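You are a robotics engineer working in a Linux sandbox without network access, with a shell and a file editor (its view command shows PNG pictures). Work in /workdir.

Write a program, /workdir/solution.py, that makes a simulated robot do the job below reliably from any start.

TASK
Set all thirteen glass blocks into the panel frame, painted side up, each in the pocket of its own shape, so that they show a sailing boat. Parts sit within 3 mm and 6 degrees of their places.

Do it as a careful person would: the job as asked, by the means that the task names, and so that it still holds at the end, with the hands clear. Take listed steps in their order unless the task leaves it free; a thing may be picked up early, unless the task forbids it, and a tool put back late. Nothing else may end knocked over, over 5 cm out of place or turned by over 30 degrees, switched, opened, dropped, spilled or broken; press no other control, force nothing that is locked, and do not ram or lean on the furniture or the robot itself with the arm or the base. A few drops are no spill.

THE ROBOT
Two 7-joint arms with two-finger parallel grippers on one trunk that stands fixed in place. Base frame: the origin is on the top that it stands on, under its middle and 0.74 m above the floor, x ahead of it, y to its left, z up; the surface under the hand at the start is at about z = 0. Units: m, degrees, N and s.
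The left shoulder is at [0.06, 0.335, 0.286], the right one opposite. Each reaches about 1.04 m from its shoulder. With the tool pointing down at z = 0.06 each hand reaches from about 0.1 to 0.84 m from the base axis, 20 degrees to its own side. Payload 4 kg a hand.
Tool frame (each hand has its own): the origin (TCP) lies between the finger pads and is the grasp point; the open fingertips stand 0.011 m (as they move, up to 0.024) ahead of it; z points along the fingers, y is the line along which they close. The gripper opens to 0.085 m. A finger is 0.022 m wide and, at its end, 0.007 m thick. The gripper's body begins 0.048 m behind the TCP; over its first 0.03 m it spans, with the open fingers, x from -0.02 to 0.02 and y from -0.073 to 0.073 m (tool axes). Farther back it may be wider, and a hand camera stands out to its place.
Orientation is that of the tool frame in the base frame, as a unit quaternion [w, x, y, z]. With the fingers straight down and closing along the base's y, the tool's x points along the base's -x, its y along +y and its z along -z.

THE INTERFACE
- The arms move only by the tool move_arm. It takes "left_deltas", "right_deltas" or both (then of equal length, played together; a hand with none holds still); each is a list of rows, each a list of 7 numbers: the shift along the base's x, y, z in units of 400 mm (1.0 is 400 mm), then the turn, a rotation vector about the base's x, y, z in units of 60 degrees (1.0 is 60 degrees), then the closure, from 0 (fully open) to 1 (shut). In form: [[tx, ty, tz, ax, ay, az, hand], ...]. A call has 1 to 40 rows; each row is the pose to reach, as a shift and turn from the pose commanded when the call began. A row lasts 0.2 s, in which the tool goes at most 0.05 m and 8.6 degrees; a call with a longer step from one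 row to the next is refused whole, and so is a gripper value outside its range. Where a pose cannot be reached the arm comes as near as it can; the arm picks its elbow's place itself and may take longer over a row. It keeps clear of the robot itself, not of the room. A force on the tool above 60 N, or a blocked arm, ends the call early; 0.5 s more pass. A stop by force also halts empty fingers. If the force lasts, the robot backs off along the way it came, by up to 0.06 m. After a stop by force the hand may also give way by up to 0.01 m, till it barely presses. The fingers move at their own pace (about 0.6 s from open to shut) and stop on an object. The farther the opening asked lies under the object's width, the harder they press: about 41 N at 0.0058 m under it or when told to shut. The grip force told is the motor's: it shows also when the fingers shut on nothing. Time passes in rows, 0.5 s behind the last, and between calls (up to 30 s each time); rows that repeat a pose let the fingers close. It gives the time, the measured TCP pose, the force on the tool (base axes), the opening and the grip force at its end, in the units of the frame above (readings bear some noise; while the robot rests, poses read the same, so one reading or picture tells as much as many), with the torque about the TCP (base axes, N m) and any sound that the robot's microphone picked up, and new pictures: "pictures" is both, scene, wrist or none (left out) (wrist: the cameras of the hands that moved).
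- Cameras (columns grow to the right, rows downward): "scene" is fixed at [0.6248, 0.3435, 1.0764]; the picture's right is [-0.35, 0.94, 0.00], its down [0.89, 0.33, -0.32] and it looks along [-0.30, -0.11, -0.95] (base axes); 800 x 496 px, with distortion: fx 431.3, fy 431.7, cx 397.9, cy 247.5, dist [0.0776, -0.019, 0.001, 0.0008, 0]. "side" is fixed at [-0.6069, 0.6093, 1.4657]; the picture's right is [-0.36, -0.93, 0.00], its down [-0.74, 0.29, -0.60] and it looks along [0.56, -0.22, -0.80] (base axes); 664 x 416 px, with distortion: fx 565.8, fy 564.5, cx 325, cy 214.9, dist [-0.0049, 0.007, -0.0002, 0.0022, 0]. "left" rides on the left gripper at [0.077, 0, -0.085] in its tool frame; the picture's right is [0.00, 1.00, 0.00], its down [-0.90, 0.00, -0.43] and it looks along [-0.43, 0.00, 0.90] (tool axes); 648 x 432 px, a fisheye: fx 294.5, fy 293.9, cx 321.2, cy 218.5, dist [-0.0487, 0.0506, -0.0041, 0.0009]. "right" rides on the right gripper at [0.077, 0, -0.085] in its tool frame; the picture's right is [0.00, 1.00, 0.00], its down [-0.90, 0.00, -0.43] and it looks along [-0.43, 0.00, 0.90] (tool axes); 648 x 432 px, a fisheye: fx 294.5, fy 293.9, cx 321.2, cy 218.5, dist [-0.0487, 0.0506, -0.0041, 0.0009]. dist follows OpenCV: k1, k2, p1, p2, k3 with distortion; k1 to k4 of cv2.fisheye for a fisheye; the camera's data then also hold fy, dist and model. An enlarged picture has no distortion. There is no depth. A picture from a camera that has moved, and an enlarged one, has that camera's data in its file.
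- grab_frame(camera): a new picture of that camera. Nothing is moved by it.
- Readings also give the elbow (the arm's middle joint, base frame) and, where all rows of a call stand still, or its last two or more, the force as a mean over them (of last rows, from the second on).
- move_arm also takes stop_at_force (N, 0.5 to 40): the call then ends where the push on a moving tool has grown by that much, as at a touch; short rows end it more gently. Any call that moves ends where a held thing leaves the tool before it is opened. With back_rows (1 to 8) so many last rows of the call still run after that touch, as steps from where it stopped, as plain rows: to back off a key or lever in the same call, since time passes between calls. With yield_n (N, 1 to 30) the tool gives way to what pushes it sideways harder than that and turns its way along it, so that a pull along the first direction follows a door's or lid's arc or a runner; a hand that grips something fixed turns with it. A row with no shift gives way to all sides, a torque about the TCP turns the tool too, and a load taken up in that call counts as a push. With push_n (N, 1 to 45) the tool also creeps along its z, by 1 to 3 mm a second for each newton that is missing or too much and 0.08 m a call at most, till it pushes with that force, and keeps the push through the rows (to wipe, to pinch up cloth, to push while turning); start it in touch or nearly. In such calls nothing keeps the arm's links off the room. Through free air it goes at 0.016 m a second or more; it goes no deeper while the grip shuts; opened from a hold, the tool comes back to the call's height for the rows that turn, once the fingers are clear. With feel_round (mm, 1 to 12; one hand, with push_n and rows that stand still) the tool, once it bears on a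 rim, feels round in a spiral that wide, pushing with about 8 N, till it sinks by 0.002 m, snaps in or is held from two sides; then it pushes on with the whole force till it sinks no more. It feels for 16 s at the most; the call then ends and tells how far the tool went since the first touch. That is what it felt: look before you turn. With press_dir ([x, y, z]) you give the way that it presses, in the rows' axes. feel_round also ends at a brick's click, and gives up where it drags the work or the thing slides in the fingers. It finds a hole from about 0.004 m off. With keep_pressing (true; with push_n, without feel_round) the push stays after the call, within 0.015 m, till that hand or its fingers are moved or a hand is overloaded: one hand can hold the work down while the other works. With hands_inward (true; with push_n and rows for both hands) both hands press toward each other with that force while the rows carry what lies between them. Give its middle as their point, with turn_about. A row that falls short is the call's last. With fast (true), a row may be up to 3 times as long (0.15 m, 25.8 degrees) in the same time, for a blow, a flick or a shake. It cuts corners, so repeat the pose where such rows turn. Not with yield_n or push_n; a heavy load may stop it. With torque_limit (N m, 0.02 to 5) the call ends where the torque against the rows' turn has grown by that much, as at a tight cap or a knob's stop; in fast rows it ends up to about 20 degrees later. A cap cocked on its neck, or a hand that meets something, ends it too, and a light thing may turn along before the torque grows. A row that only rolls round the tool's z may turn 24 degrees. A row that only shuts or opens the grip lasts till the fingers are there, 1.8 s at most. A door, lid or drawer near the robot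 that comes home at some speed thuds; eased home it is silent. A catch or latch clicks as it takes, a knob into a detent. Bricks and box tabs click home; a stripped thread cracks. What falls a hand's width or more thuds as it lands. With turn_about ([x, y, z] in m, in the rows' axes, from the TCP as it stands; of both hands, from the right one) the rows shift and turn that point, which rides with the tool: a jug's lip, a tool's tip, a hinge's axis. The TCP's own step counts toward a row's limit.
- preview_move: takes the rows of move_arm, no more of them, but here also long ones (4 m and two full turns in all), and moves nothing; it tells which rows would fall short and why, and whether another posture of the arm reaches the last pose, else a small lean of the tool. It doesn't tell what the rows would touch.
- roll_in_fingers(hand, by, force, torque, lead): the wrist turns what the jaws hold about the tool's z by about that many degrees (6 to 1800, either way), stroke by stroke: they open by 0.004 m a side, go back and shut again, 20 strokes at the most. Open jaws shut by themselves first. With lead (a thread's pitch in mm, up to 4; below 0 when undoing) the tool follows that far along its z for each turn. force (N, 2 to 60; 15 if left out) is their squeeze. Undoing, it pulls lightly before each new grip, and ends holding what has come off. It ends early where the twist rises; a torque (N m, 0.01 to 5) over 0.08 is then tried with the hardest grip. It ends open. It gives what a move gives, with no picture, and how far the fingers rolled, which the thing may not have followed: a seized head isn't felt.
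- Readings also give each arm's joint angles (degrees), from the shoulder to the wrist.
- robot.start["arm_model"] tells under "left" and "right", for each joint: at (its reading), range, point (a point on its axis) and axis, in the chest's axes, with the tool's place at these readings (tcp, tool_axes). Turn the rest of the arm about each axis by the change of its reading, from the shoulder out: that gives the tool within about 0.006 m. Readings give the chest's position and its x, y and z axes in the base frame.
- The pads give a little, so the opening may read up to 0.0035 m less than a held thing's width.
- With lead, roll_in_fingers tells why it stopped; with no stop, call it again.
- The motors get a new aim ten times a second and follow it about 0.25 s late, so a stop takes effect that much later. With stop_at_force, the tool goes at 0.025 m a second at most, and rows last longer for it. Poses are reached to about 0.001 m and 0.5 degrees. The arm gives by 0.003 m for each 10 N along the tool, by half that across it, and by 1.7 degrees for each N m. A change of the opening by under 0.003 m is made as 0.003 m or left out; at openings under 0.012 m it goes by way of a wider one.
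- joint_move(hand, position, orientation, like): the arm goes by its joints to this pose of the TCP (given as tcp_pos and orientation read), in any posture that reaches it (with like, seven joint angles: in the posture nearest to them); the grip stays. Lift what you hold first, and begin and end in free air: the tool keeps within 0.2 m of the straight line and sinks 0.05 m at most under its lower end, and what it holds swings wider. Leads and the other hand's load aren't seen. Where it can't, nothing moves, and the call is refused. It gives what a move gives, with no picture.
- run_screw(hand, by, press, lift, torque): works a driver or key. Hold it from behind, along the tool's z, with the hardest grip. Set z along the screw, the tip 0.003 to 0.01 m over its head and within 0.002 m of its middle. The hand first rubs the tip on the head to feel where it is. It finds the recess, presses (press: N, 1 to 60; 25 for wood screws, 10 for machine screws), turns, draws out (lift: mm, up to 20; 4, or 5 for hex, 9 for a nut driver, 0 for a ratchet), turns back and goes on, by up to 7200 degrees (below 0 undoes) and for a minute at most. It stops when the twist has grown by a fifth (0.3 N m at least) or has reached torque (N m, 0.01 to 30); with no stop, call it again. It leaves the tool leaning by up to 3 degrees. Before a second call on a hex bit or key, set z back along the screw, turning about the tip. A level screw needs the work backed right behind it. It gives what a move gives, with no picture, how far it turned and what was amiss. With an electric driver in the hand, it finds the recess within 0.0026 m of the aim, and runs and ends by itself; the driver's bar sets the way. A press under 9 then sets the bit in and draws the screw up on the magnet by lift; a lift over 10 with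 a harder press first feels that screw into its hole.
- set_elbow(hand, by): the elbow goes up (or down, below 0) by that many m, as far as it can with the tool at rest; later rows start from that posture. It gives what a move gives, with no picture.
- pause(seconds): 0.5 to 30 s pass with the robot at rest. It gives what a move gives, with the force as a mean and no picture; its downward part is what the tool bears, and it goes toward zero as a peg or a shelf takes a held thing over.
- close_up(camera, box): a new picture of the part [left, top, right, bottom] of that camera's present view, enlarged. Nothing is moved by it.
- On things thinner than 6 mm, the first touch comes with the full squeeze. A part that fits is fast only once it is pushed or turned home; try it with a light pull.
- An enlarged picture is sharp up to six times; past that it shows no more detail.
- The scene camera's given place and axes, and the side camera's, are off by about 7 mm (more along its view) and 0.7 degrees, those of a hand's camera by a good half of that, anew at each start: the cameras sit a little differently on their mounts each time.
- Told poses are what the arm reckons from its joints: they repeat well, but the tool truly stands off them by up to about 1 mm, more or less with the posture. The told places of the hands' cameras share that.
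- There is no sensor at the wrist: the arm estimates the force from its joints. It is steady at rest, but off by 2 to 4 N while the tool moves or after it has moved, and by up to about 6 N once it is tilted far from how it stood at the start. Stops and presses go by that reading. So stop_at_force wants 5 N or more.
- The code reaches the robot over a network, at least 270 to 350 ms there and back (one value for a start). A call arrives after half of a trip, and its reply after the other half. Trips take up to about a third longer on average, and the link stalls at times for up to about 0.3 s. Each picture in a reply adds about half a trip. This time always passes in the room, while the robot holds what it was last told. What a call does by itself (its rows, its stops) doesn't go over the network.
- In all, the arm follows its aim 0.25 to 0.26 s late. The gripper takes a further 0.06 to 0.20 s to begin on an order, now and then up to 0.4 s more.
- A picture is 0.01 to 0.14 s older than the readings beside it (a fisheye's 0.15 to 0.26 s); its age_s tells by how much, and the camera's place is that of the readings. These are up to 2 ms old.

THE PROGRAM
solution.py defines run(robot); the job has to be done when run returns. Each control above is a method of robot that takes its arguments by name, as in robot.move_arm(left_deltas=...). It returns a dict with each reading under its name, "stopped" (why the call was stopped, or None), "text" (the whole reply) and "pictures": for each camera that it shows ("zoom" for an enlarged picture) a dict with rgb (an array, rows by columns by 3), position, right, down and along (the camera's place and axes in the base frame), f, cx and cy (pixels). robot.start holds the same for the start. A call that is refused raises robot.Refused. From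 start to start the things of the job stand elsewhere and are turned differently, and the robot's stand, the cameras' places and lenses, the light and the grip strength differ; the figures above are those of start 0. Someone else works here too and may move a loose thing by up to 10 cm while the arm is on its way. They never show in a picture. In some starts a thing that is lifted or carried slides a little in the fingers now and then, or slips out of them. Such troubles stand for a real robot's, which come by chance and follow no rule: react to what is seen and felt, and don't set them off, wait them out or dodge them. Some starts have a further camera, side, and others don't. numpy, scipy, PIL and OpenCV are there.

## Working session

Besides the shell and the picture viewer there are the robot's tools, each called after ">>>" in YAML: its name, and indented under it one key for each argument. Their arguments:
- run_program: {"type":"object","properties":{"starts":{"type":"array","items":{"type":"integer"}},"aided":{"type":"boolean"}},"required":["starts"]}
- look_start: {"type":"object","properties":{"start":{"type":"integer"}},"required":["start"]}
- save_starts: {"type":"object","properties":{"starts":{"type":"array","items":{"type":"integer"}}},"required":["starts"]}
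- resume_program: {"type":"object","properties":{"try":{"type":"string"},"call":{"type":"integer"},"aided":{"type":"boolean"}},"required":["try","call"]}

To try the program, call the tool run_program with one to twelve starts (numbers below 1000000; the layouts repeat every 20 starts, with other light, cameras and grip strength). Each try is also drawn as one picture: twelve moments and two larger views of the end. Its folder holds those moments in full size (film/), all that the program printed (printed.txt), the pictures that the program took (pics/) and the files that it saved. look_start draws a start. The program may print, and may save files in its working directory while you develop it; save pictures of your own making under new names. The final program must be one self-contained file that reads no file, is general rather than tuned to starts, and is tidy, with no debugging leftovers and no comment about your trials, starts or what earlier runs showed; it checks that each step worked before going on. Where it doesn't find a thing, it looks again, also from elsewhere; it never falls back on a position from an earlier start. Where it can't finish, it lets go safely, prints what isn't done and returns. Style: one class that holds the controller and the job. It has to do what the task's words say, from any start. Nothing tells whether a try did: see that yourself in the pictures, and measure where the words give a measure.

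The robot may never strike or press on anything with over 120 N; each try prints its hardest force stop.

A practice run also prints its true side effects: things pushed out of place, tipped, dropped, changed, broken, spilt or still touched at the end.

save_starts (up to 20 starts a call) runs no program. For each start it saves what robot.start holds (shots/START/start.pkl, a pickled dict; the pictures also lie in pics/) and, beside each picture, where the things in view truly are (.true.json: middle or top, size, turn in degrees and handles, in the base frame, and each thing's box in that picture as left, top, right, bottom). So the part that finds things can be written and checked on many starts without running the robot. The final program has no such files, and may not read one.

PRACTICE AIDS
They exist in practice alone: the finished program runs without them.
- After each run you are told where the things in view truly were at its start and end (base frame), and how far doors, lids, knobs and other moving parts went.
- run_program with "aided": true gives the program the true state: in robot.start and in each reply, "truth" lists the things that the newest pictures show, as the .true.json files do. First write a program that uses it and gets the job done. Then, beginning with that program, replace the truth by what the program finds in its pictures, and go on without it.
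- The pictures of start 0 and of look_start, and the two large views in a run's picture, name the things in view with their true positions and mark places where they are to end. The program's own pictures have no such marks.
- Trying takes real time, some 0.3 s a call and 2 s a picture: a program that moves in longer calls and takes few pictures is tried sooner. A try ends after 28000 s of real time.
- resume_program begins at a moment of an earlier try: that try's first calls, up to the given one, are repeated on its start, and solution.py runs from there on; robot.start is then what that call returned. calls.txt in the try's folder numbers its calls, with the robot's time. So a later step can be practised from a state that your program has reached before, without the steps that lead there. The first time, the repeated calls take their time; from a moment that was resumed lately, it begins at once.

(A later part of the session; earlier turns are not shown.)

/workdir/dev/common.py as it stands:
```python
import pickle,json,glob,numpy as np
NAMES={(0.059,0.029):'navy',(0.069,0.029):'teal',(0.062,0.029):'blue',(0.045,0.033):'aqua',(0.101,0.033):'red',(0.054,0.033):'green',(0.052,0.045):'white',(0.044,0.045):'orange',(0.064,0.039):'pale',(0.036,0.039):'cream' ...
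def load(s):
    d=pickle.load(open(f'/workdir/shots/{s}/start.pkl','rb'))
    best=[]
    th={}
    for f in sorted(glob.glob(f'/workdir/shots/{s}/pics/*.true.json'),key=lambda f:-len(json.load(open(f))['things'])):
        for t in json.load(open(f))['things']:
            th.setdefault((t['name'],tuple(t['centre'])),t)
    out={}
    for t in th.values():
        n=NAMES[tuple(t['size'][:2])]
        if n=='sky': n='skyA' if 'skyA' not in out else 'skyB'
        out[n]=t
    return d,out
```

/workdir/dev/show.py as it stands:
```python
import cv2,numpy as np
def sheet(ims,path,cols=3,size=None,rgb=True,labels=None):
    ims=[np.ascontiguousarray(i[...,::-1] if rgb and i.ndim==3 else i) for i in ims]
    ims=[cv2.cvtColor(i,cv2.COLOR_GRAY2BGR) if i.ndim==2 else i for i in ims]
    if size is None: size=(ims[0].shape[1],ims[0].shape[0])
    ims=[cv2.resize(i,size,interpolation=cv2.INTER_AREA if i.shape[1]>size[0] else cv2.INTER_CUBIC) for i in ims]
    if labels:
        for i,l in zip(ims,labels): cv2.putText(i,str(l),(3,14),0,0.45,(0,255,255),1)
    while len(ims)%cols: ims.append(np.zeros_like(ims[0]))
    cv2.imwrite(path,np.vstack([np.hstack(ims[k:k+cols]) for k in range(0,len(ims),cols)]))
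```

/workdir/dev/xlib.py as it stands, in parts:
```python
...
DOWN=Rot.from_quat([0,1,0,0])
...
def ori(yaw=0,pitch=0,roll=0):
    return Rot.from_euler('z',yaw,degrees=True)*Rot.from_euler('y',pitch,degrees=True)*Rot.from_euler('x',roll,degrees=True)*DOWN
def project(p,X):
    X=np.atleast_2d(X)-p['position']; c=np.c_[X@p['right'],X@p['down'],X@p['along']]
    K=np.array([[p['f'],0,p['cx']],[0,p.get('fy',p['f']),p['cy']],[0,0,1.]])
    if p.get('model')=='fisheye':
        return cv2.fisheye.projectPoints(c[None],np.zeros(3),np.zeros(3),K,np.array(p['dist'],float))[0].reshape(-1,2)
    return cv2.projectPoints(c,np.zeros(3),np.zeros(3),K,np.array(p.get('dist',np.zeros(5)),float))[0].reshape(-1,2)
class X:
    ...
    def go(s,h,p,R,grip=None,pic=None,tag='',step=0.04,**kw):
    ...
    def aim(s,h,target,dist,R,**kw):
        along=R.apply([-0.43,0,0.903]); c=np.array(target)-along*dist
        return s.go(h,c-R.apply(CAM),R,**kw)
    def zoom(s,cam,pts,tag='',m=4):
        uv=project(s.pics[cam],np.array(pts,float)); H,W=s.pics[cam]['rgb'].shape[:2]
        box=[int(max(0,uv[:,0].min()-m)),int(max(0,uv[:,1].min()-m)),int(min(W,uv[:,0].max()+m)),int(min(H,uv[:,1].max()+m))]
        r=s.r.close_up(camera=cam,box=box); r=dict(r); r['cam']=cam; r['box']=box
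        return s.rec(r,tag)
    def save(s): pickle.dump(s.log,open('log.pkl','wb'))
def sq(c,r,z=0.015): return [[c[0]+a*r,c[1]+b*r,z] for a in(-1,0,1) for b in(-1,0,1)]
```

View /tmp/a.png

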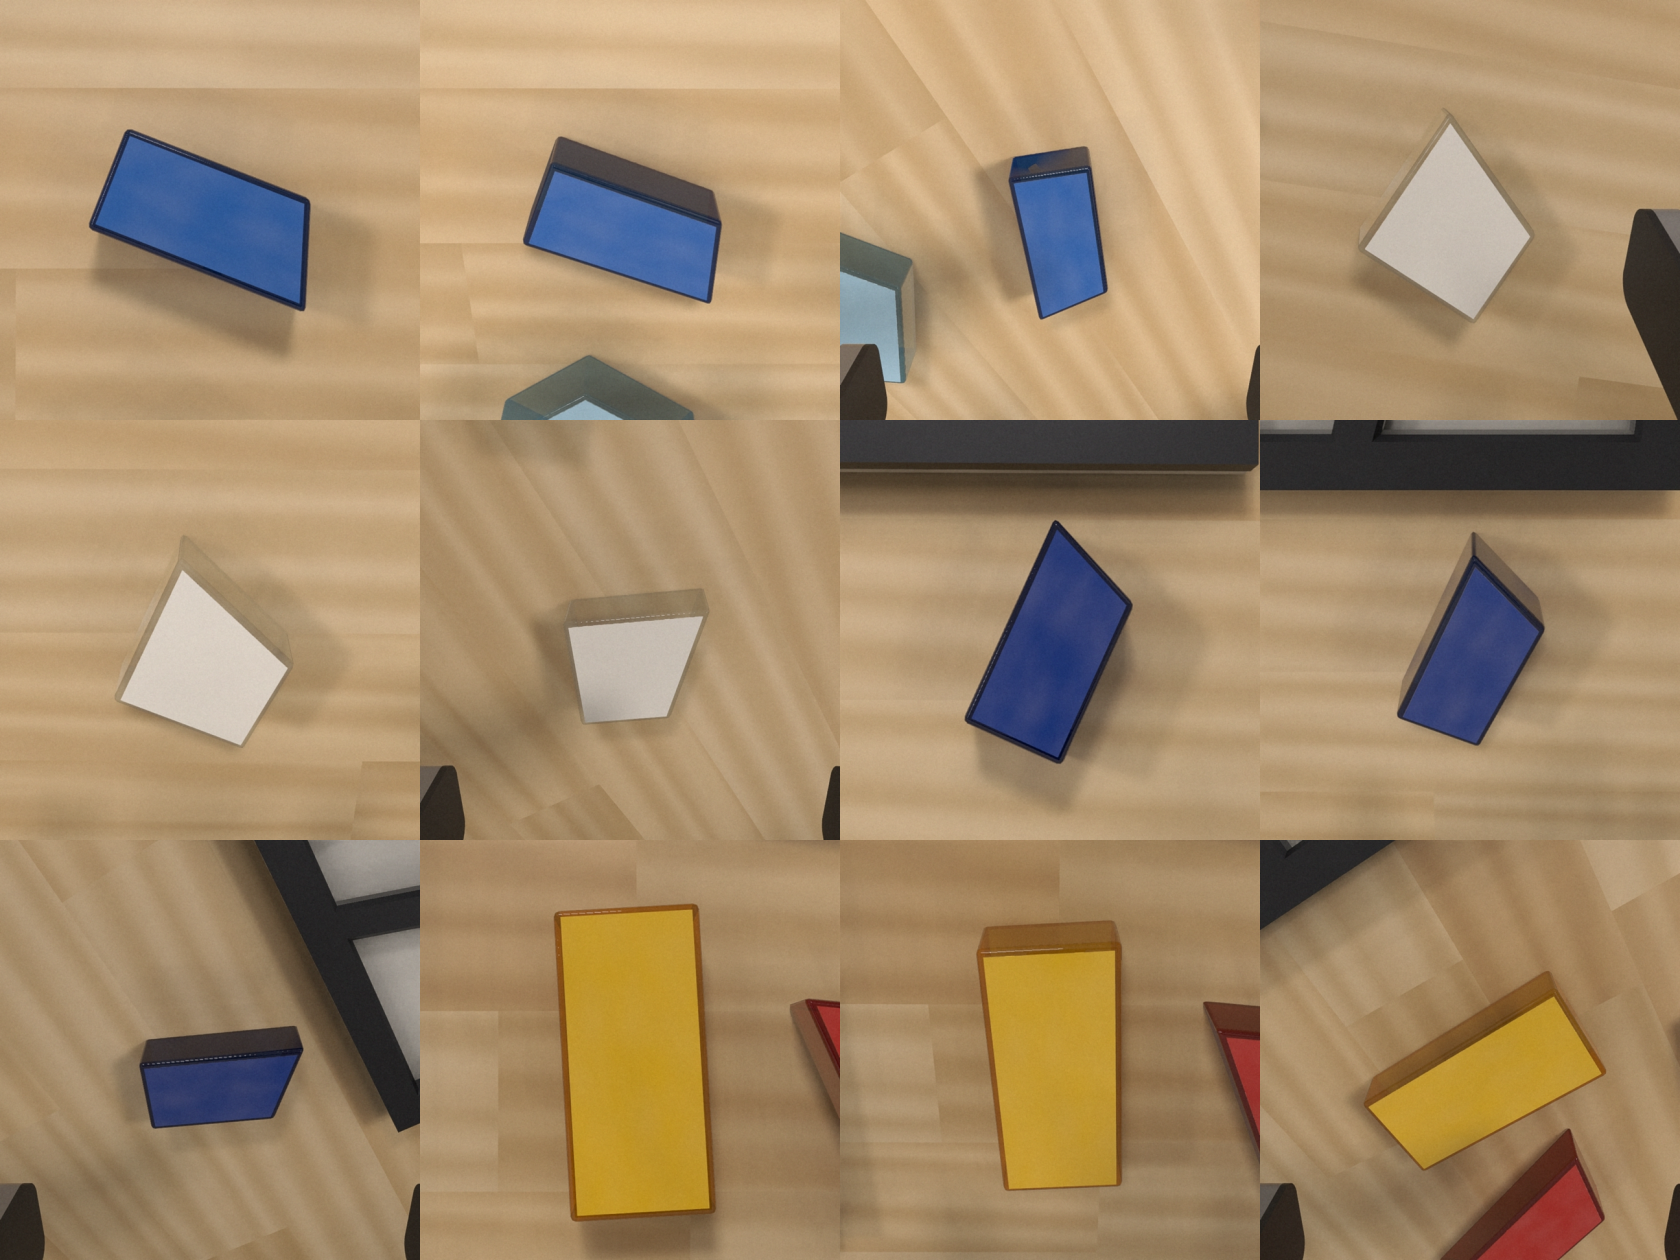

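View /tmp/b.png

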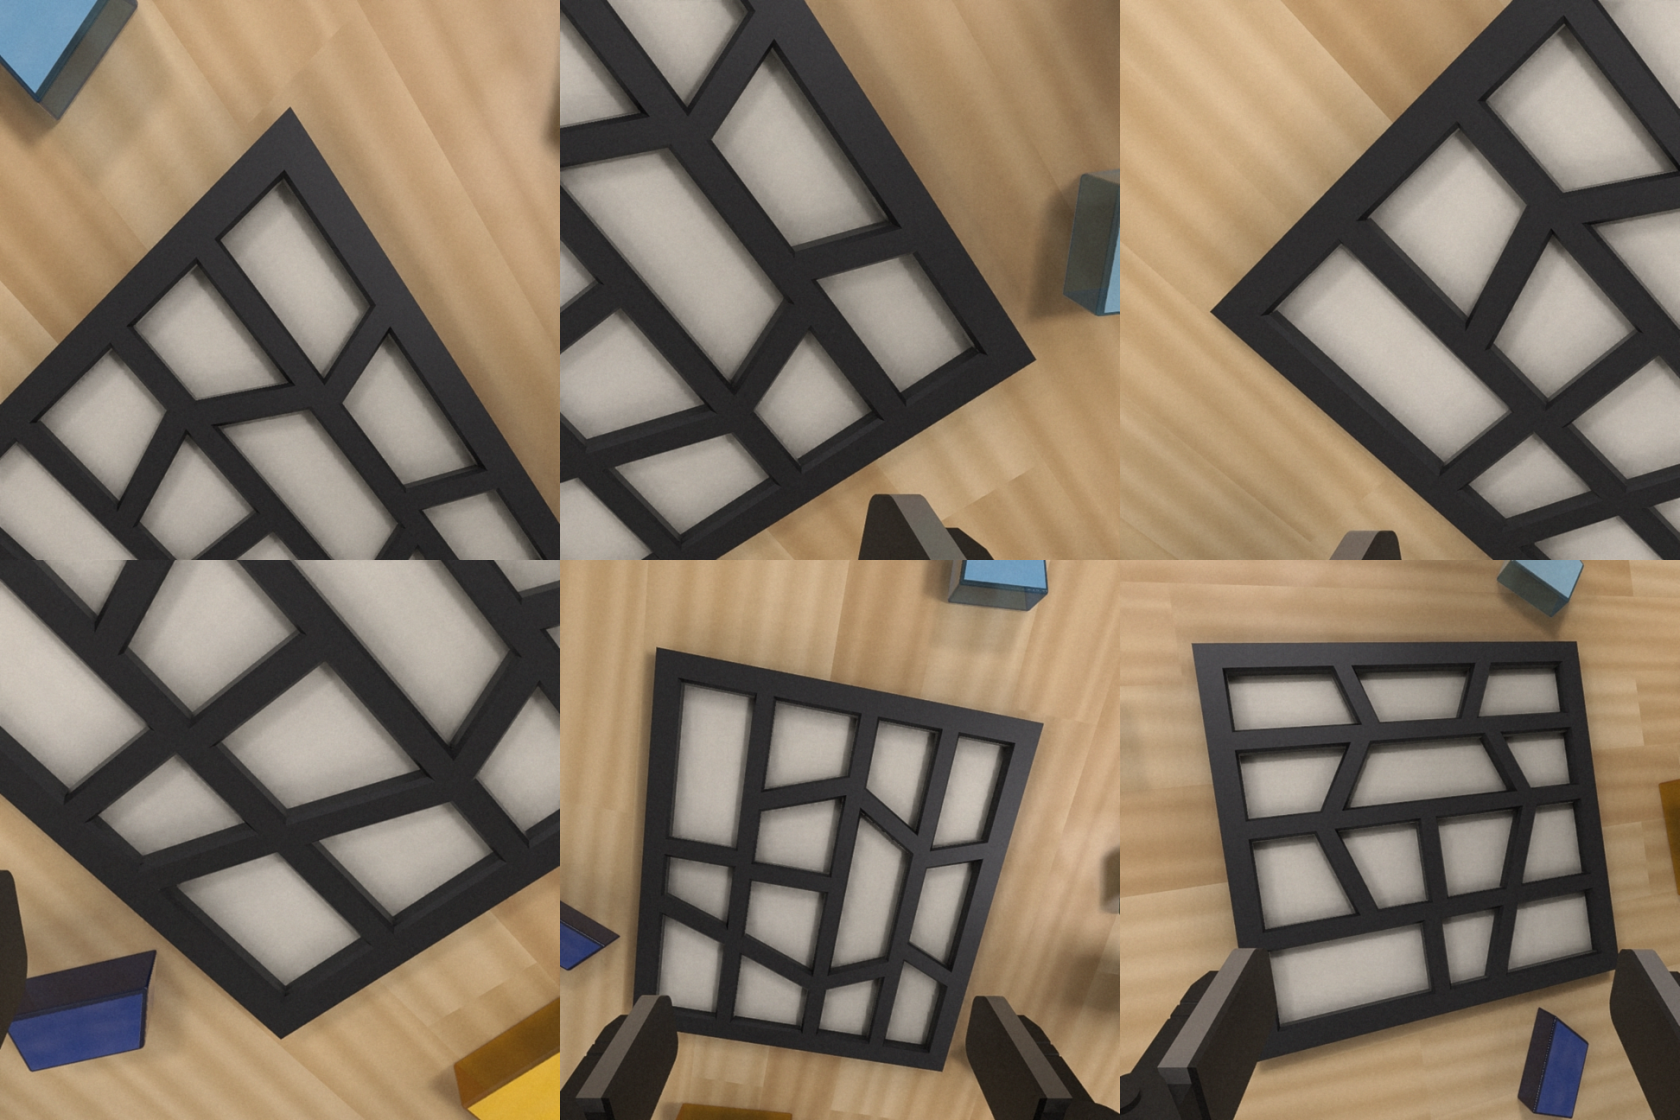

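```bash
cd /workdir/dev; cat > ba.py <<'EOF'
import pickle,numpy as np,cv2
from scipy.spatial.transform import Rotation as Rot
from scipy.optimize import least_squares
from show import sheet
L=pickle.load(open('../runs/004_start17/log.pkl','rb'))
views=[];k=-1
for r in L:
    if r['tag'].startswith('view'): k+=1
    if 'zoom' in r['pictures'] and r['tag'][:4] in('fram','quad'): views.append((k,r['pictures']['zoom']))
YS=[-99,-57,-11,47,99]
cuts0=[[(-46,-30),(40,28)],[(-42,-64),(34,60)],[(-62,-44),(3,3),(62,42)],[(-40,-22),(9,9)]]
def inset(P,d):
    E=np.roll(P,-1,0)-P; N=np.c_[-E[:,1],E[:,0]]/np.linalg.norm(E,axis=1)[:,None]
    c=(N*P).sum(1)+d
    return np.array([np.linalg.solve([N[i-1],N[i]],[c[i-1],c[i]]) for i in range(len(P))])
def cells(v,ys):
    out=[];i=0
    for r in range(4):
        n=len(cuts0[r]); cs=[(-105,-105)]+[(v[i+2*j],v[i+2*j+1]) for j in range(n)]+[(105,105)]; i+=2*n
        for a,b in zip(cs,cs[1:]): out.append(np.array([[a[0],ys[r]],[b[0],ys[r]],[b[1],ys[r+1]],[a[1],ys[r+1]]],float))
    return out
def cam(p,he,dv):
    R=np.c_[p['right'],p['down'],p['along']]; u,_,vt=np.linalg.svd(R); R=u@vt
    t=np.array(p['position'])*1000+R@he[:3]+dv[:3]
    return Rot.from_rotvec(dv[3:]/1000).as_matrix()@R@Rot.from_rotvec(he[3:]/1000).as_matrix(),t
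def proj(p,R,t,X):
    c=(X-t)@R; return c[:,:2]/c[:,2:]*p['f']+[p['cx'],p['cy']]
S=np.linspace(.15,.85,8)
def model(x,t):
    v=x[:18]; ys=[-99,*x[18:21],99]; wall,ch,cd,fz=x[21:25]; fp=x[25:28]
    Rf=Rot.from_euler('z',-90+fp[2],degrees=True).as_matrix(); tf=np.array([310+fp[0],-30+fp[1],0])
    tl=(t-tf)@Rf
    Ps=[];Ns=[];kind=[]
    for C in cells(v,ys):
        P=inset(C,wall); E=np.roll(P,-1,0)-P; N=np.c_[-E[:,1],E[:,0]]/np.linalg.norm(E,axis=1)[:,None]
        for i in range(4):
            q=P[i]+S[:,None]*E[i]; s=(tl[:2]-P[i])@N[i]/(tl[2]-15)
            if s>0: Ps.append(np.c_[q,np.full(8,fz)]); kk=0
            else: Ps.append(np.c_[q,np.full(8,15-cd)]); kk=1 if s>-0.6 else 3
            Ns.append(np.tile([*N[i],0],(8,1))); kind+=[kk]*8
            Ps.append(np.c_[q-N[i]*ch,np.full(8,15)]); Ns.append(np.tile([*N[i],0],(8,1))); kind+=[4]*8
    P=np.array([[-113,-107],[113,-107],[113,107],[-113,107.]]);E=np.roll(P,-1,0)-P; N=-np.c_[-E[:,1],E[:,0]]/np.linalg.norm(E,axis=1)[:,None]
    for i in range(4):
        q=P[i]+np.linspace(.03,.97,30)[:,None]*E[i]; s=(tl[:2]-P[i])@N[i]
        Ps.append(np.c_[q,np.full(30,15)]); Ns.append(np.tile([*N[i],0],(30,1))); kind+=[2 if s<0 else 3]*30
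    return np.vstack(Ps)@Rf.T+tf,np.vstack(Ns)@Rf.T,np.array(kind)
x=np.r_[np.concatenate([np.ravel(c) for c in cuts0]),-57,-11,47,5.8,1.2,1.2,3,0,0,0,np.zeros(6),0,np.zeros(6*9)].astype(float)
free_geo=False
for it,rng in enumerate([9,6,4,2.5,1.2,0.7,0.5,0.5]):
    obs=[]
    for k,p in views:
        R,t=cam(p,x[28:34],x[35+6*k:41+6*k]); X,N,kind=model(x,t)
        uv=proj(p,R,t,X); T=np.cross(N,[0,0,1.]); tt=proj(p,R,t,X+T*.1)-uv; tt/=np.linalg.norm(tt,axis=1)[:,None]
        n=np.c_[-tt[:,1],tt[:,0]]; d=proj(p,R,t,X+N*.1)-uv; sc=(n*d).sum(1)*10; n*=np.sign(sc)[:,None]
        g=p['rgb'].astype(np.float32).mean(2)
        W=max(2.5,rng*p['f']/270); o=np.arange(-W,W+.01,.25)
        prof=0
        for a in(-3,-2,-1,0,1,2,3):
            m=(uv[:,None]+n[:,None]*o[None,:,None]+tt[:,None]*a).astype(np.float32); prof=prof+cv2.remap(g,m[...,0],m[...,1],cv2.INTER_CUBIC)/7
        gr=np.gradient(cv2.GaussianBlur(prof,(0,0),2,sigmaY=1e-3),axis=1)*4
        gr[kind==4]*=-1
        j=gr[:,1:-1].argmax(1)+1; ii=np.arange(len(j)); a,b,c=gr[ii,j-1],gr[ii,j],gr[ii,j+1]
        off=o[j]+.25*.5*(a-c)/np.minimum(a-2*b+c,-1e-6)
        ok=(uv>8).all(1)&(uv<640).all(1)&(j>1)&(j<len(o)-2)&np.where(kind==4,(b>3)&(b<12)&(it>5)&(p['f']>1000),b>12)&(kind!=3)
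        obs.append((ok,uv+n*off[:,None],n,kind))
    idx=np.arange(len(x)) if it>=2 else np.arange(25,len(x))
    def res(y,raw=False):
        z=x.copy(); z[idx]=y; out=[]
        for (k,p),(ok,m,n,kind) in zip(views,obs):
            R,t=cam(p,z[28:34],z[35+6*k:41+6*k]); X,N,k2=model(z,t)
            r=((m-proj(p,R,t,X))*n).sum(1)-z[34]*(kind!=4)
            out.append(np.where(k2==kind,r,0)[ok]/(0.3 if it>3 else 2))
        if raw: return out
        return np.r_[np.concatenate(out),z[35:]/0.7,(z[22:24]-1.2)/1]
    s=least_squares(res,x[idx],loss='soft_l1' if it<4 else 'cauchy',max_nfev=6); x[idx]=s.x
    r=np.concatenate(res(s.x,True)); print(it,len(r),np.median(abs(r)).round(2),flush=True)
np.set_printoptions(precision=2,suppress=True,linewidth=150)
print('cuts',x[:18]);print('ys',x[18:21],'wall,ch,cd,fz',x[21:25],'pose',x[25:28],'he',x[28:34],'bias',x[34]);print(x[35:].reshape(-1,6))
kinds=np.concatenate([o[3][o[0]] for o in obs])
for k in (0,1,2,4): print(k,(kinds==k).sum(),np.median(r[kinds==k])*.3,np.median(abs(r[kinds==k]))*.3)
np.save('ba.npy',x)
EOF
time python3 ba.py
```

```text
0 7031 0.46
1 7149 0.47
2 7136 0.24
3 7029 0.14
4 6965 0.53
5 6829 0.43
6 7461 0.41
7 7437 0.41
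cuts [-47.   -29.01  40.98  26.98 -43.05 -62.98  32.93  58.95 -65.07 -43.03   2.97   2.99  62.98  42.95 -43.04 -25.04   8.98   8.99]
ys [-57.   -11.05  47.03] wall,ch,cd,fz [6.   1.47 1.93 6.78] pose [0.37 0.2  0.1 ] he [-1.34 -0.76 -2.57  8.79  3.68 -2.74] bias -0.15919921628094097
[[-0.05  0.19  0.07 -1.53  0.8  -0.4 ]
 [-0.04 -0.12 -0.02 -0.34  0.07  0.24]
 [ 0.12 -0.16 -0.02  0.6   0.74 -0.21]
 [ 0.27  0.06  0.03  0.75  2.42  0.09]
 [-0.25 -0.09  0.18  0.89  2.88  0.6 ]
 [ 0.02  0.07 -0.1   0.15  1.1   0.04]
 [ 0.05  0.17  0.06 -0.11  0.41 -0.91]
 [-0.06 -0.07 -0.24  0.11  0.5   0.26]
 [-0.04 -0.04  0.03 -1.32  0.41 -0.09]]
0 3225 -0.07179080398773052 0.20132763498050374
1 2131 0.03002510366750835 0.09656263598342023
2 1464 0.016118237507491223 0.07290013203769123
4 617 0.011849187006925012 0.18404892499294223
real	3m5.775s
user	3m12.277s
sys	0m0.420s
```

```bash
cd /workdir/dev; cat > kin0.py <<'EOF'
from common import *
from scipy.spatial.transform import Rotation as Rot
np.set_printoptions(precision=4,suppress=True,linewidth=170)
for s in (0,1,5,17):
    d,_=load(s)
    for h in('left','right'):
        m=d['arm_model'][h]; p=d['pictures'][h]; R=np.array(m['tool_axes']).T
        Rc=np.c_[p['right'],p['down'],p['along']]
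        print(s,h,(p['position']-d[h+'_tcp_pos'])@R,(R.T@Rc)[:,2],p['f'],p['cx'],p['cy'],p['dist'])
        # zero pose
        pts=np.array(m['point']);ax=np.array(m['axis']);tcp=np.array(m['tcp'])
        for i in range(7):
            Q=Rot.from_rotvec(ax[i]*np.radians(-m['at'][i])).as_matrix()
            pts[i+1:]=(pts[i+1:]-pts[i])@Q.T+pts[i]; ax[i+1:]=ax[i+1:]@Q.T; tcp=Q@(tcp-pts[i])+pts[i]; R=Q@R
        if s==0: print(np.c_[pts,ax],tcp,R)
EOF
python3 kin0.py
```

```text
0 left [ 0.0771 -0.0009 -0.085 ] [-0.4302  0.0009  0.9028] 294.5 321.2 218.5 [-0.0487  0.0506 -0.0041  0.0009]
[[ 0.06    0.33   -0.1283  0.      0.     -1.    ]
 [ 0.06    0.3354  0.      0.      1.      0.    ]
 [ 0.06    0.3418  0.2104 -0.      0.      1.    ]
 [ 0.0599  0.3354  0.4208 -0.      1.      0.    ]
 [ 0.0599  0.329   0.6293 -0.0001 -0.0001  1.    ]
 [ 0.06    0.3288  0.7352 -0.      1.      0.    ]
 [ 0.0599  0.3287  0.9026 -0.      0.      1.    ]] [0.06   0.3287 1.0446] [[-1.      0.0001 -0.    ]
 [-0.0002 -1.      0.    ]
 [-0.      0.      1.    ]]
0 right [ 0.0764  0.0001 -0.0841] [-0.43    0.0011  0.9028] 294.5 321.2 218.5 [-0.0487  0.0506 -0.0041  0.0009]
[[ 0.06   -0.33   -0.1283  0.      0.      1.    ]
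 [ 0.06   -0.3354  0.     -0.0001  1.      0.    ]
 [ 0.06   -0.3417  0.2104 -0.0001  0.     -1.    ]
 [ 0.06   -0.3353  0.4208 -0.0001  1.      0.    ]
 [ 0.0601 -0.329   0.6292 -0.0001  0.     -1.0001]
 [ 0.0601 -0.3289  0.7352  0.      1.      0.    ]
 [ 0.0601 -0.3287  0.9027 -0.0002  0.0001 -1.    ]] [ 0.0601 -0.3287  1.0447] [[-1.      0.0001  0.0002]
 [-0.0001 -1.     -0.0001]
 [ 0.0002 -0.0001  1.    ]]
1 left [ 0.0759  0.0001 -0.0852] [-0.4297  0.0006  0.9029] 294.5 321.2 218.5 [-0.0487  0.0506 -0.0041  0.0009]
1 right [ 0.077   0.0003 -0.0841] [-0.4295  0.0001  0.9031] 294.5 321.2 218.5 [-0.0487  0.0506 -0.0041  0.0009]
5 left [ 0.0774 -0.0007 -0.085 ] [-0.4314 -0.0009  0.9022] 294.5 321.2 218.5 [-0.0487  0.0506 -0.0041  0.0009]
5 right [ 0.0763 -0.0001 -0.0839] [-0.4313 -0.0014  0.9023] 294.5 321.2 218.5 [-0.0487  0.0506 -0.0041  0.0009]
17 left [ 0.0761 -0.0005 -0.0847] [-0.432   0.0007  0.9019] 294.5 321.2 218.5 [-0.0487  0.0506 -0.0041  0.0009]
17 right [ 0.0767  0.0002 -0.0843] [-0.4321  0.0005  0.9018] 294.5 321.2 218.5 [-0.0487  0.0506 -0.0041  0.0009]
```

```bash
cd /workdir/dev; cat > kin1.py <<'EOF'
from common import *
from scipy.spatial.transform import Rotation as Rot
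np.set_printoptions(precision=1,suppress=True,linewidth=170)
d,_=load(17)
class Arm:
    def __init__(s,m):
        s.at=np.radians(m['at']); s.p=np.array(m['point'])+[0,0,.2859]; s.a=np.array(m['axis']); s.a/=np.linalg.norm(s.a,axis=1)[:,None]; s.tcp=np.array(m['tcp'])+[0,0,.2859]; s.R=Rot.from_matrix(np.array(m['tool_axes']).T).as_matrix(); s.lim=np.radians(m['range'])
    def fk(s,q):
        R=np.eye(3);t=np.zeros(3);P=[];A=[]
        for i in range(7):
            P.append(R@s.p[i]+t);A.append(R@s.a[i]);Q=Rot.from_rotvec(s.a[i]*(q[i]-s.at[i])).as_matrix(); t=t+R@(s.p[i]-Q@s.p[i]); R=R@Q
        return np.array(P),np.array(A),R@s.tcp+t,R@s.R
    def track(s,q,p1,R1,w=np.ones(7),n=30):
        _,_,p0,R0=s.fk(q); rv=Rot.from_matrix(R1@R0.T).as_rotvec()
        for k in list(range(1,n+1))+[n]*2:
            P,A,p,R=s.fk(q); J=np.r_[np.cross(A,p-P).T,A.T]
            e=np.r_[p0+(p1-p0)*k/n-p,Rot.from_matrix(Rot.from_rotvec(rv*k/n).as_matrix()@R0@R.T).as_rotvec()]
            q=q+w*(np.linalg.pinv(J*w)@e)
        return q
if __name__=='__main__':
  A=Arm(d['arm_model']['right'])
  L=[d]+[r for r in pickle.load(open('../runs/004_start17/log.pkl','rb')) if 'right_tcp_pos' in r]
  for a,b in zip(L,L[1:]):
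    q0=np.radians(a['right_joint angles']);q1=np.radians(b['right_joint angles'])
    if abs(q0-q1).max()<.01: continue
    _,_,p,R=A.fk(q1)
    q=A.track(q0,p,R)
    print(np.degrees(q1),np.degrees(q-q1),(p-b['right_tcp_pos'])*1000)
  import sys
  M=[]
  for b in L[1:]:
    if 'right' in b['pictures']:
        p=b['pictures']['right']; R=Rot.from_quat(np.roll(b['right_orientation'],-1)).as_matrix()
        M.append(np.r_[(p['position']-b['right_tcp_pos'])@R*1000,Rot.from_matrix(R.T@np.c_[p['right'],p['down'],p['along']]).as_euler('yxz',degrees=True),p['along']@R*1000])
  np.set_printoptions(precision=2);print(np.mean(M,0),np.std(M,0))
EOF
python3 kin1.py
```

```text
[ 13.6  41.7 -38.   79.7   5.8  83.2 130.6] [ 0.2 -0.1  0.5  0.  -0.3 -0.   0.3] [0.2 0.2 0.4]
[ 25.7  24.3 -35.1 110.1  17.9  51.1 110.1] [ 0.2 -0.1  0.3  0.  -0.2 -0.   0.2] [ 0.3 -0.1 -0. ]
[ 15.4  27.4 -48.1 110.7  25.6  53.3 153.8] [-0.3  0.2 -0.6 -0.   0.4  0.1 -0.4] [-0.2 -0.5  0.2]
[ 14.2  52.  -78.5  99.5  52.1  84.9 175.3] [  7.1 -13.8  22.4   0.2 -14.7 -13.5  14.4] [-0.5  0.3  0.3]
[  22.6   74.5 -106.8  102.8   70.9  117.4  175.4] [ -2.9 -22.8  25.5  -0.1 -13.5 -27.5  14.7] [ 0.6 -0.1  0. ]
[ 28.6  62.  -76.6  70.   50.  112.  158.5] [ -0.3  10.1 -18.3  -0.   11.6  11.   -8.9] [-0.   0.3 -0.2]
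[-23.5  58.4 -80.  100.8  28.   67.  115.4] [-0.1  0.3 -0.4 -0.   0.4  0.2 -0.5] [-0.2  0.5  0.1]
[ 26.9  63.6 -59.8  57.2  33.8 108.3 108.6] [-0.1  0.2 -0.7 -0.   0.4  0.2 -0.3] [-0.4 -0.1  0.1]
[ -0.9  37.  -63.1 107.2  27.3  56.   67.7] [ 0.4 -0.5  0.9  0.  -0.8 -0.3  0.8] [-0.3 -0.1  0.1]
[-28.1  63.1 -66.3  86.9  41.3  88.3 135.7] [ 0. -0.  0.  0. -0. -0.  0.] [0.3 0.4 0.7]
[-41.2  43.1 -72.3 125.   59.4  51.6 112.7] [-0.2  0.5 -0.7 -0.   0.5  0.6 -0.5] [ 0.1 -0.   0.2]
[-48.5  57.2 -85.2 121.7  63.5  64.8 172.7] [ 0.  -0.1  0.1  0.  -0.  -0.1  0. ] [-0.2 -0.3  0.2]
[-12.1  65.3 -62.1  69.3  41.8  91.3 144.7] [-0.2  0.4 -0.9 -0.   0.7  0.4 -0.5] [-0.1 -0.6 -0.2]
[-15.4  49.9 -60.   98.5  53.8  59.5 116.5] [-0.2  0.3 -0.6 -0.   0.5  0.4 -0.3] [0.3 0.2 0.1]
[-23.8  60.  -74.5  96.8  61.2  68.2 175.2] [ 0.2 -0.7  0.9  0.  -0.8 -0.8  0.5] [-0.2 -0.2  0.3]
[ 16.6  72.9 -58.8  43.2  35.2  98.5 127.1] [-0.   0.  -0.1 -0.   0.1  0.  -0. ] [-0.1 -0.3  0.1]
[ 15.3  51.7 -53.5  87.7  49.9  63.   98.7] [-0.3  0.4 -0.8 -0.   0.6  0.4 -0.4] [-0.4  0.5 -0.2]
[  5.7  58.4 -67.8  89.5  58.4  66.9 156.1] [ 0.1 -0.1  0.2  0.  -0.2 -0.2  0.1] [-0.3  0.4  0.7]
[ 32.2  71.8 -57.2  45.7  29.9  91.  111.8] [-0.2  0.4 -1.2 -0.   1.1  0.3 -0.5] [-0.7  0.  -0.4]
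[ 39.8  53.6 -48.8  78.6  46.8  66.5  84.4] [ 0.4 -0.4  1.   0.  -0.8 -0.5  0.5] [0.4 0.2 1. ]
[ 30.3  57.9 -62.5  83.1  56.   67.4 139.7] [ 0. -0.  0.  0. -0. -0.  0.] [0.3 0.4 0.6]
[ -9.1  32.  -67.2  95.5  30.7  73.6 115.8] [ 0.1 -0.1  0.2  0.  -0.1 -0.1  0.1] [ 0.5 -0.4  0.1]
[  76.57    0.15  -84.26   -0.05  -25.56   89.93 -431.48   -0.29  902.11] [0.16 0.29 0.16 0.07 0.06 0.05 0.93 1.07 0.44]
```

```bash
cd /workdir; cat dev/xlib.py > solution.py; cat >> solution.py <<'EOF'
def run(robot):
    x=X(robot)
    x.go('right',[0.42,-0.15,0.45],ori(0,20))
    Rl=Rot.from_euler('x',-90,degrees=True)*DOWN
    x.go('left',[0.33,0.10,0.25],Rot.from_euler('x',-45,degrees=True)*DOWN)
    x.go('left',[0.33,-0.02,0.15],Rl)
    for name,R in (('A',Rl),('B',Rot.from_euler('y',-90,degrees=True)*Rl)):
        x.go('left',[0.33,-0.02,0.15],R)
        x.aim('right',[0.33,0.0,0.15],0.35,ori(0,25.5),pic='wrist',tag='top'+name)
        for g in ((0,0.45) if name=='A' else (0,0.3,0.45,0.62,1)):
            x.go('left',[0.33,-0.02,0.15],R,g,tag='g')
            if g in(0,0.45): x.zoom('right',sq([0.33,0.11],0.17,0.15),f'big{name}{g}')
            x.zoom('right',sq([0.33,0.01],0.08,0.15),f'tip{name}{g}')
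    x.go('left',[0.33,0.10,0.25],Rot.from_euler('x',-45,degrees=True)*DOWN,0)
    x.go('left',[0.4,0.3,0.25],DOWN,0)
    x.go('right',[0.35,-0.25,0.2],DOWN)
    def touch(p,g,z0,z1):
        x.go('right',[*p,0.07],DOWN,g); r=x.go('right',[*p,z0],DOWN,g)
        r=x.go('right',[*p,z1],DOWN,g,step=0.002,stop_at_force=6,tag='touch')
        print('TOUCH',g,r['right_tcp_pos'],r['right_width'],r['right_contact_force'],r['stopped'])
        r=robot.pause(seconds=1); print('AFTER',r['right_tcp_pos'],r['right_contact_force'])
        x.go('right',[*p,0.07],DOWN,g)
    for g in (0,0.3,0.47,0.66,1): touch([0.34,-0.22],g,0.032,0.0)
    touch([0.31-0.034,-0.03],1,0.045,0.015)
    touch([0.31-0.101,-0.03],1,0.05,0.025)
    x.go('right',[0.35,-0.25,0.2],DOWN,0)
    x.save()
    print('.'*1500)
EOF
```

```text
(no output)
```

>>> run_program:
  starts: [17]
  aided: true

```text
start 17: the program ran to its end; ended at 117 s after 64 calls; force stops 0; side effects: none; picture: runs/005_start17/film.png
truly, at the start (base frame, m): panel frame middle [0.31, -0.03, 0.008], turned -90.0 degrees; blue glass block middle [0.466, 0.028, 0.011], turned 156.0 degrees; teal glass block middle [0.071, 0.172, 0.011], turned -33.0 degrees; blue glass block middle [0.416, -0.29, 0.011], turned -111.0 degrees; teal glass block middle [0.607, 0.121, 0.011], turned -171.0 degrees; red glass block middle [0.361, 0.248, 0.011], turned -156.0 degrees; green glass block middle [0.105, -0.074, 0.011], turned -133.0 degrees; blue glass block middle [0.15, 0.07, 0.011], turned 147.0 degrees; white glass block middle [0.534, -0.177, 0.011], turned -25.0 degrees; orange glass block middle [0.246, 0.216, 0.011], turned -29.0 degrees; blue glass block middle [0.247, -0.22, 0.011], turned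 5.0 degrees; blue glass block middle [0.504, -0.303, 0.011], turned -126.0 degrees; cream glass block middle [0.51, 0.223, 0.011], turned -30.0 degrees; yellow glass block middle [0.339, 0.168, 0.011], turned -177.0 degrees
truly, at the end (base frame, m): panel frame middle [0.31, -0.03, 0.008], turned -90.0 degrees; blue glass block middle [0.466, 0.028, 0.011], turned 156.0 degrees; teal glass block middle [0.071, 0.172, 0.011], turned -33.0 degrees; blue glass block middle [0.416, -0.29, 0.011], turned -111.0 degrees; teal glass block middle [0.607, 0.121, 0.011], turned -171.0 degrees; red glass block middle [0.361, 0.248, 0.011], turned -156.0 degrees; green glass block middle [0.105, -0.074, 0.011], turned -133.0 degrees; blue glass block middle [0.15, 0.07, 0.011], turned 147.0 degrees; white glass block middle [0.534, -0.177, 0.011], turned -25.0 degrees; orange glass block middle [0.246, 0.216, 0.011], turned -29.0 degrees; blue glass block middle [0.247, -0.22, 0.011], turned 5.0 degrees; blue glass block middle [0.504, -0.303, 0.011], turned -126.0 degrees; cream glass block middle [0.51, 0.223, 0.011], turned -30.0 degrees; yellow glass block middle [0.339, 0.168, 0.011], turned -177.0 degrees
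he row's line, as far along as the tool got [51.9, 33.4, -15.5, 126.5, 22.6, 22.8, 94.1] [0.6, -0.3, 1.1] 0.0
time_s: 110.4
left_tcp_pos: [0.3393, 0.0323, 0.1808]
left_orientation: [0.276, 0.256, 0.757, -0.534]
left_contact_force: [-0.5, -1.0, -0.3]
left_moment: [0.0, -0.17, -0.13]
left_width: 0.0847
left_grip_force: 0.1
left_joint angles: [-37.0, 66.8, -55.8, 145.1, 53.6, -30.9, 175.5]
left_elbow: [0.362, 0.568, 0.456]
right_tcp_pos: [0.2096, -0.0298, 0.0392]
right_orientation: [0.0, 0.0, 1.0, -0.002]
ri
TOUCH 1 [0.2096, -0.0298, 0.0392] 0.0 [0.6, -0.3, 1.1] stopped in row 8 (right hand): the force on the tool changed by as much as was asked; the commanded pose now lies on the row's line, as far along as the tool got
AFTER [0.2097, -0.0298, 0.0392] [0.9, -0.4, 0.9]
 right [ 0.209 -0.03   0.07 ] err 0.0010 None [48.6, 28.9, -19.5, 125.7, 20.1, 27.9, 96.3] [2.3, 1.6, -0.5] 0.0
 right [ 0.35 -0.25  0.2 ] err 0.0011 None [-8.0, 8.7, -25.6, 120.2, 4.5, 52.0, 159.7] [0.9, 0.8, 1.1] 0.0852
.........................................................................................................................................................................................................................................................................................................................................................................................................................................................................................................................................................................................................................................................................................................................................................................................................................................................................................................................................................................................................................................................................................................................................................................................................................................................................................................................................................................................................................................................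...................................................................................................
```

```bash
cd /workdir; grep -E "^(TOUCH|AFTER|g |top)" runs/005_start17/printed.txt | cut -c1-230; cd dev; python3 -c "
import pickle; from show import *; from xlib import *
L=pickle.load(open('../runs/005_start17/log.pkl','rb'))
def grid(r):
    p=r['pictures']['zoom']; im=p['rgb'].copy(); st=r['state']; R=Rot.from_quat(np.roll(st['left_orientation'],-1)); t=np.array(st['left_tcp_pos'])
    big='big' in r['tag']; step=.02 if big else .01
    for a in np.arange(-.12,.121,step):
        for z in np.arange(-.3,.041,step):
            u=project(p,t+R.apply([a,0,z] if abs(R.apply([1,0,0])[2])<.5 else [0,a,z]))[0]
            cv2.circle(im,tuple(int(round(c)) for c in u),2 if abs(a)<1e-6 or abs(z)<1e-6 else 1,(255,0,0) if abs(a)<1e-6 or abs(z)<1e-6 else (0,255,0),-1)
    return im
Z=[r for r in L if 'zoom' in r['pictures']]
print([r['tag'] for r in Z])
sheet([grid(r) for r in Z if r['tag'] in('bigA0','bigB0','bigB0.45','tipA0.45','tipB0','tipB0.45')],'/tmp/a.png',cols=3)
"
```

```text
topA right [0.363 0.    0.39 ] err 0.0008 None [26.9, 35.8, -24.2, 49.3, -5.4, 114.5, 129.7] [0.9, -0.6, 0.2] 0.0852
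g left [ 0.33 -0.02  0.15] err 0.0004 None [-42.1, 110.3, -70.1, 132.1, 31.6, -3.5, 176.5] [-0.8, -0.6, 0.5] 0.0852
g left [ 0.33 -0.02  0.15] err 0.0005 None [-42.1, 110.3, -70.1, 132.1, 31.6, -3.5, 176.5] [-0.9, -0.6, 0.5] 0.0473
topB right [0.363 0.    0.39 ] err 0.0007 None [26.9, 35.7, -24.2, 49.3, -5.3, 114.5, 129.7] [0.9, -0.6, 0.3] 0.0852
g left [ 0.33 -0.02  0.15] err 0.0014 None [27.7, 71.2, 23.5, 134.1, 79.2, -117.4, 175.3] [-0.6, -1.4, -1.1] 0.0852
g left [ 0.33 -0.02  0.15] err 0.0014 None [27.7, 71.2, 23.5, 134.1, 79.2, -117.4, 175.3] [-0.6, -1.4, -1.0] 0.0593
g left [ 0.33 -0.02  0.15] err 0.0014 None [27.7, 71.2, 23.5, 134.1, 79.2, -117.4, 175.3] [-0.7, -1.4, -1.1] 0.0473
g left [ 0.33 -0.02  0.15] err 0.0014 None [27.7, 71.2, 23.5, 134.1, 79.2, -117.4, 175.3] [-0.6, -1.4, -1.1] 0.0324
g left [ 0.33 -0.02  0.15] err 0.0014 None [27.7, 71.2, 23.5, 134.1, 79.2, -117.4, 175.3] [-0.5, -1.4, -1.0] 0.0
TOUCH 0 [0.3393, -0.2206, 0.0111] 0.0852 [1.1, 0.0, 1.8] stopped in row 14 (right hand): the force on the tool changed by as much as was asked; the commanded pose now lies on the row's line, as far along as the tool got
AFTER [0.3394, -0.2204, 0.0111] [0.7, 0.0, 1.5]
TOUCH 0.3 [0.3405, -0.2198, 0.019] 0.0605 [1.3, -0.7, 1.3] stopped in row 10 (right hand): the force on the tool changed by as much as was asked; the commanded pose now lies on the row's line, as far along as the tool got
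AFTER [0.3405, -0.2198, 0.019] [0.9, -0.7, 0.8]
TOUCH 0.47 [0.3409, -0.2198, 0.0217] 0.0451 [1.0, -0.3, 1.8] stopped in row 8 (right hand): the force on the tool changed by as much as was asked; the commanded pose now lies on the row's line, as far along as the tool got
AFTER [0.3408, -0.2198, 0.0217] [1.2, -0.3, 1.5]
TOUCH 0.66 [0.3394, -0.2203, 0.0236] 0.0293 [1.6, 0.2, 1.6] stopped in row 7 (right hand): the force on the tool changed by as much as was asked; the commanded pose now lies on the row's line, as far along as the tool got
AFTER [0.3393, -0.2204, 0.0236] [1.3, 0.2, 1.2]
TOUCH 1 [0.3401, -0.2197, 0.024] 0.0 [1.9, 1.8, 1.7] stopped in row 7 (right hand): the force on the tool changed by as much as was asked; the commanded pose now lies on the row's line, as far along as the tool got
AFTER [0.3401, -0.2197, 0.024] [1.8, 1.9, 1.4]
TOUCH 1 [0.2755, -0.0299, 0.0311] 0.0 [2.4, 0.9, -0.2] stopped in row 9 (right hand): the force on the tool changed by as much as was asked; the commanded pose now lies on the row's line, as far along as the tool got
AFTER [0.2756, -0.03, 0.0311] [2.7, 0.8, -0.4]
TOUCH 1 [0.2096, -0.0298, 0.0392] 0.0 [0.6, -0.3, 1.1] stopped in row 8 (right hand): the force on the tool changed by as much as was asked; the commanded pose now lies on the row's line, as far along as the tool got
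AFTER [0.2097, -0.0298, 0.0392] [0.9, -0.4, 0.9]
['bigA0', 'tipA0', 'bigA0.45', 'tipA0.45', 'bigB0', 'tipB0', 'tipB0.3', 'bigB0.45', 'tipB0.45', 'tipB0.62', 'tipB1']
```

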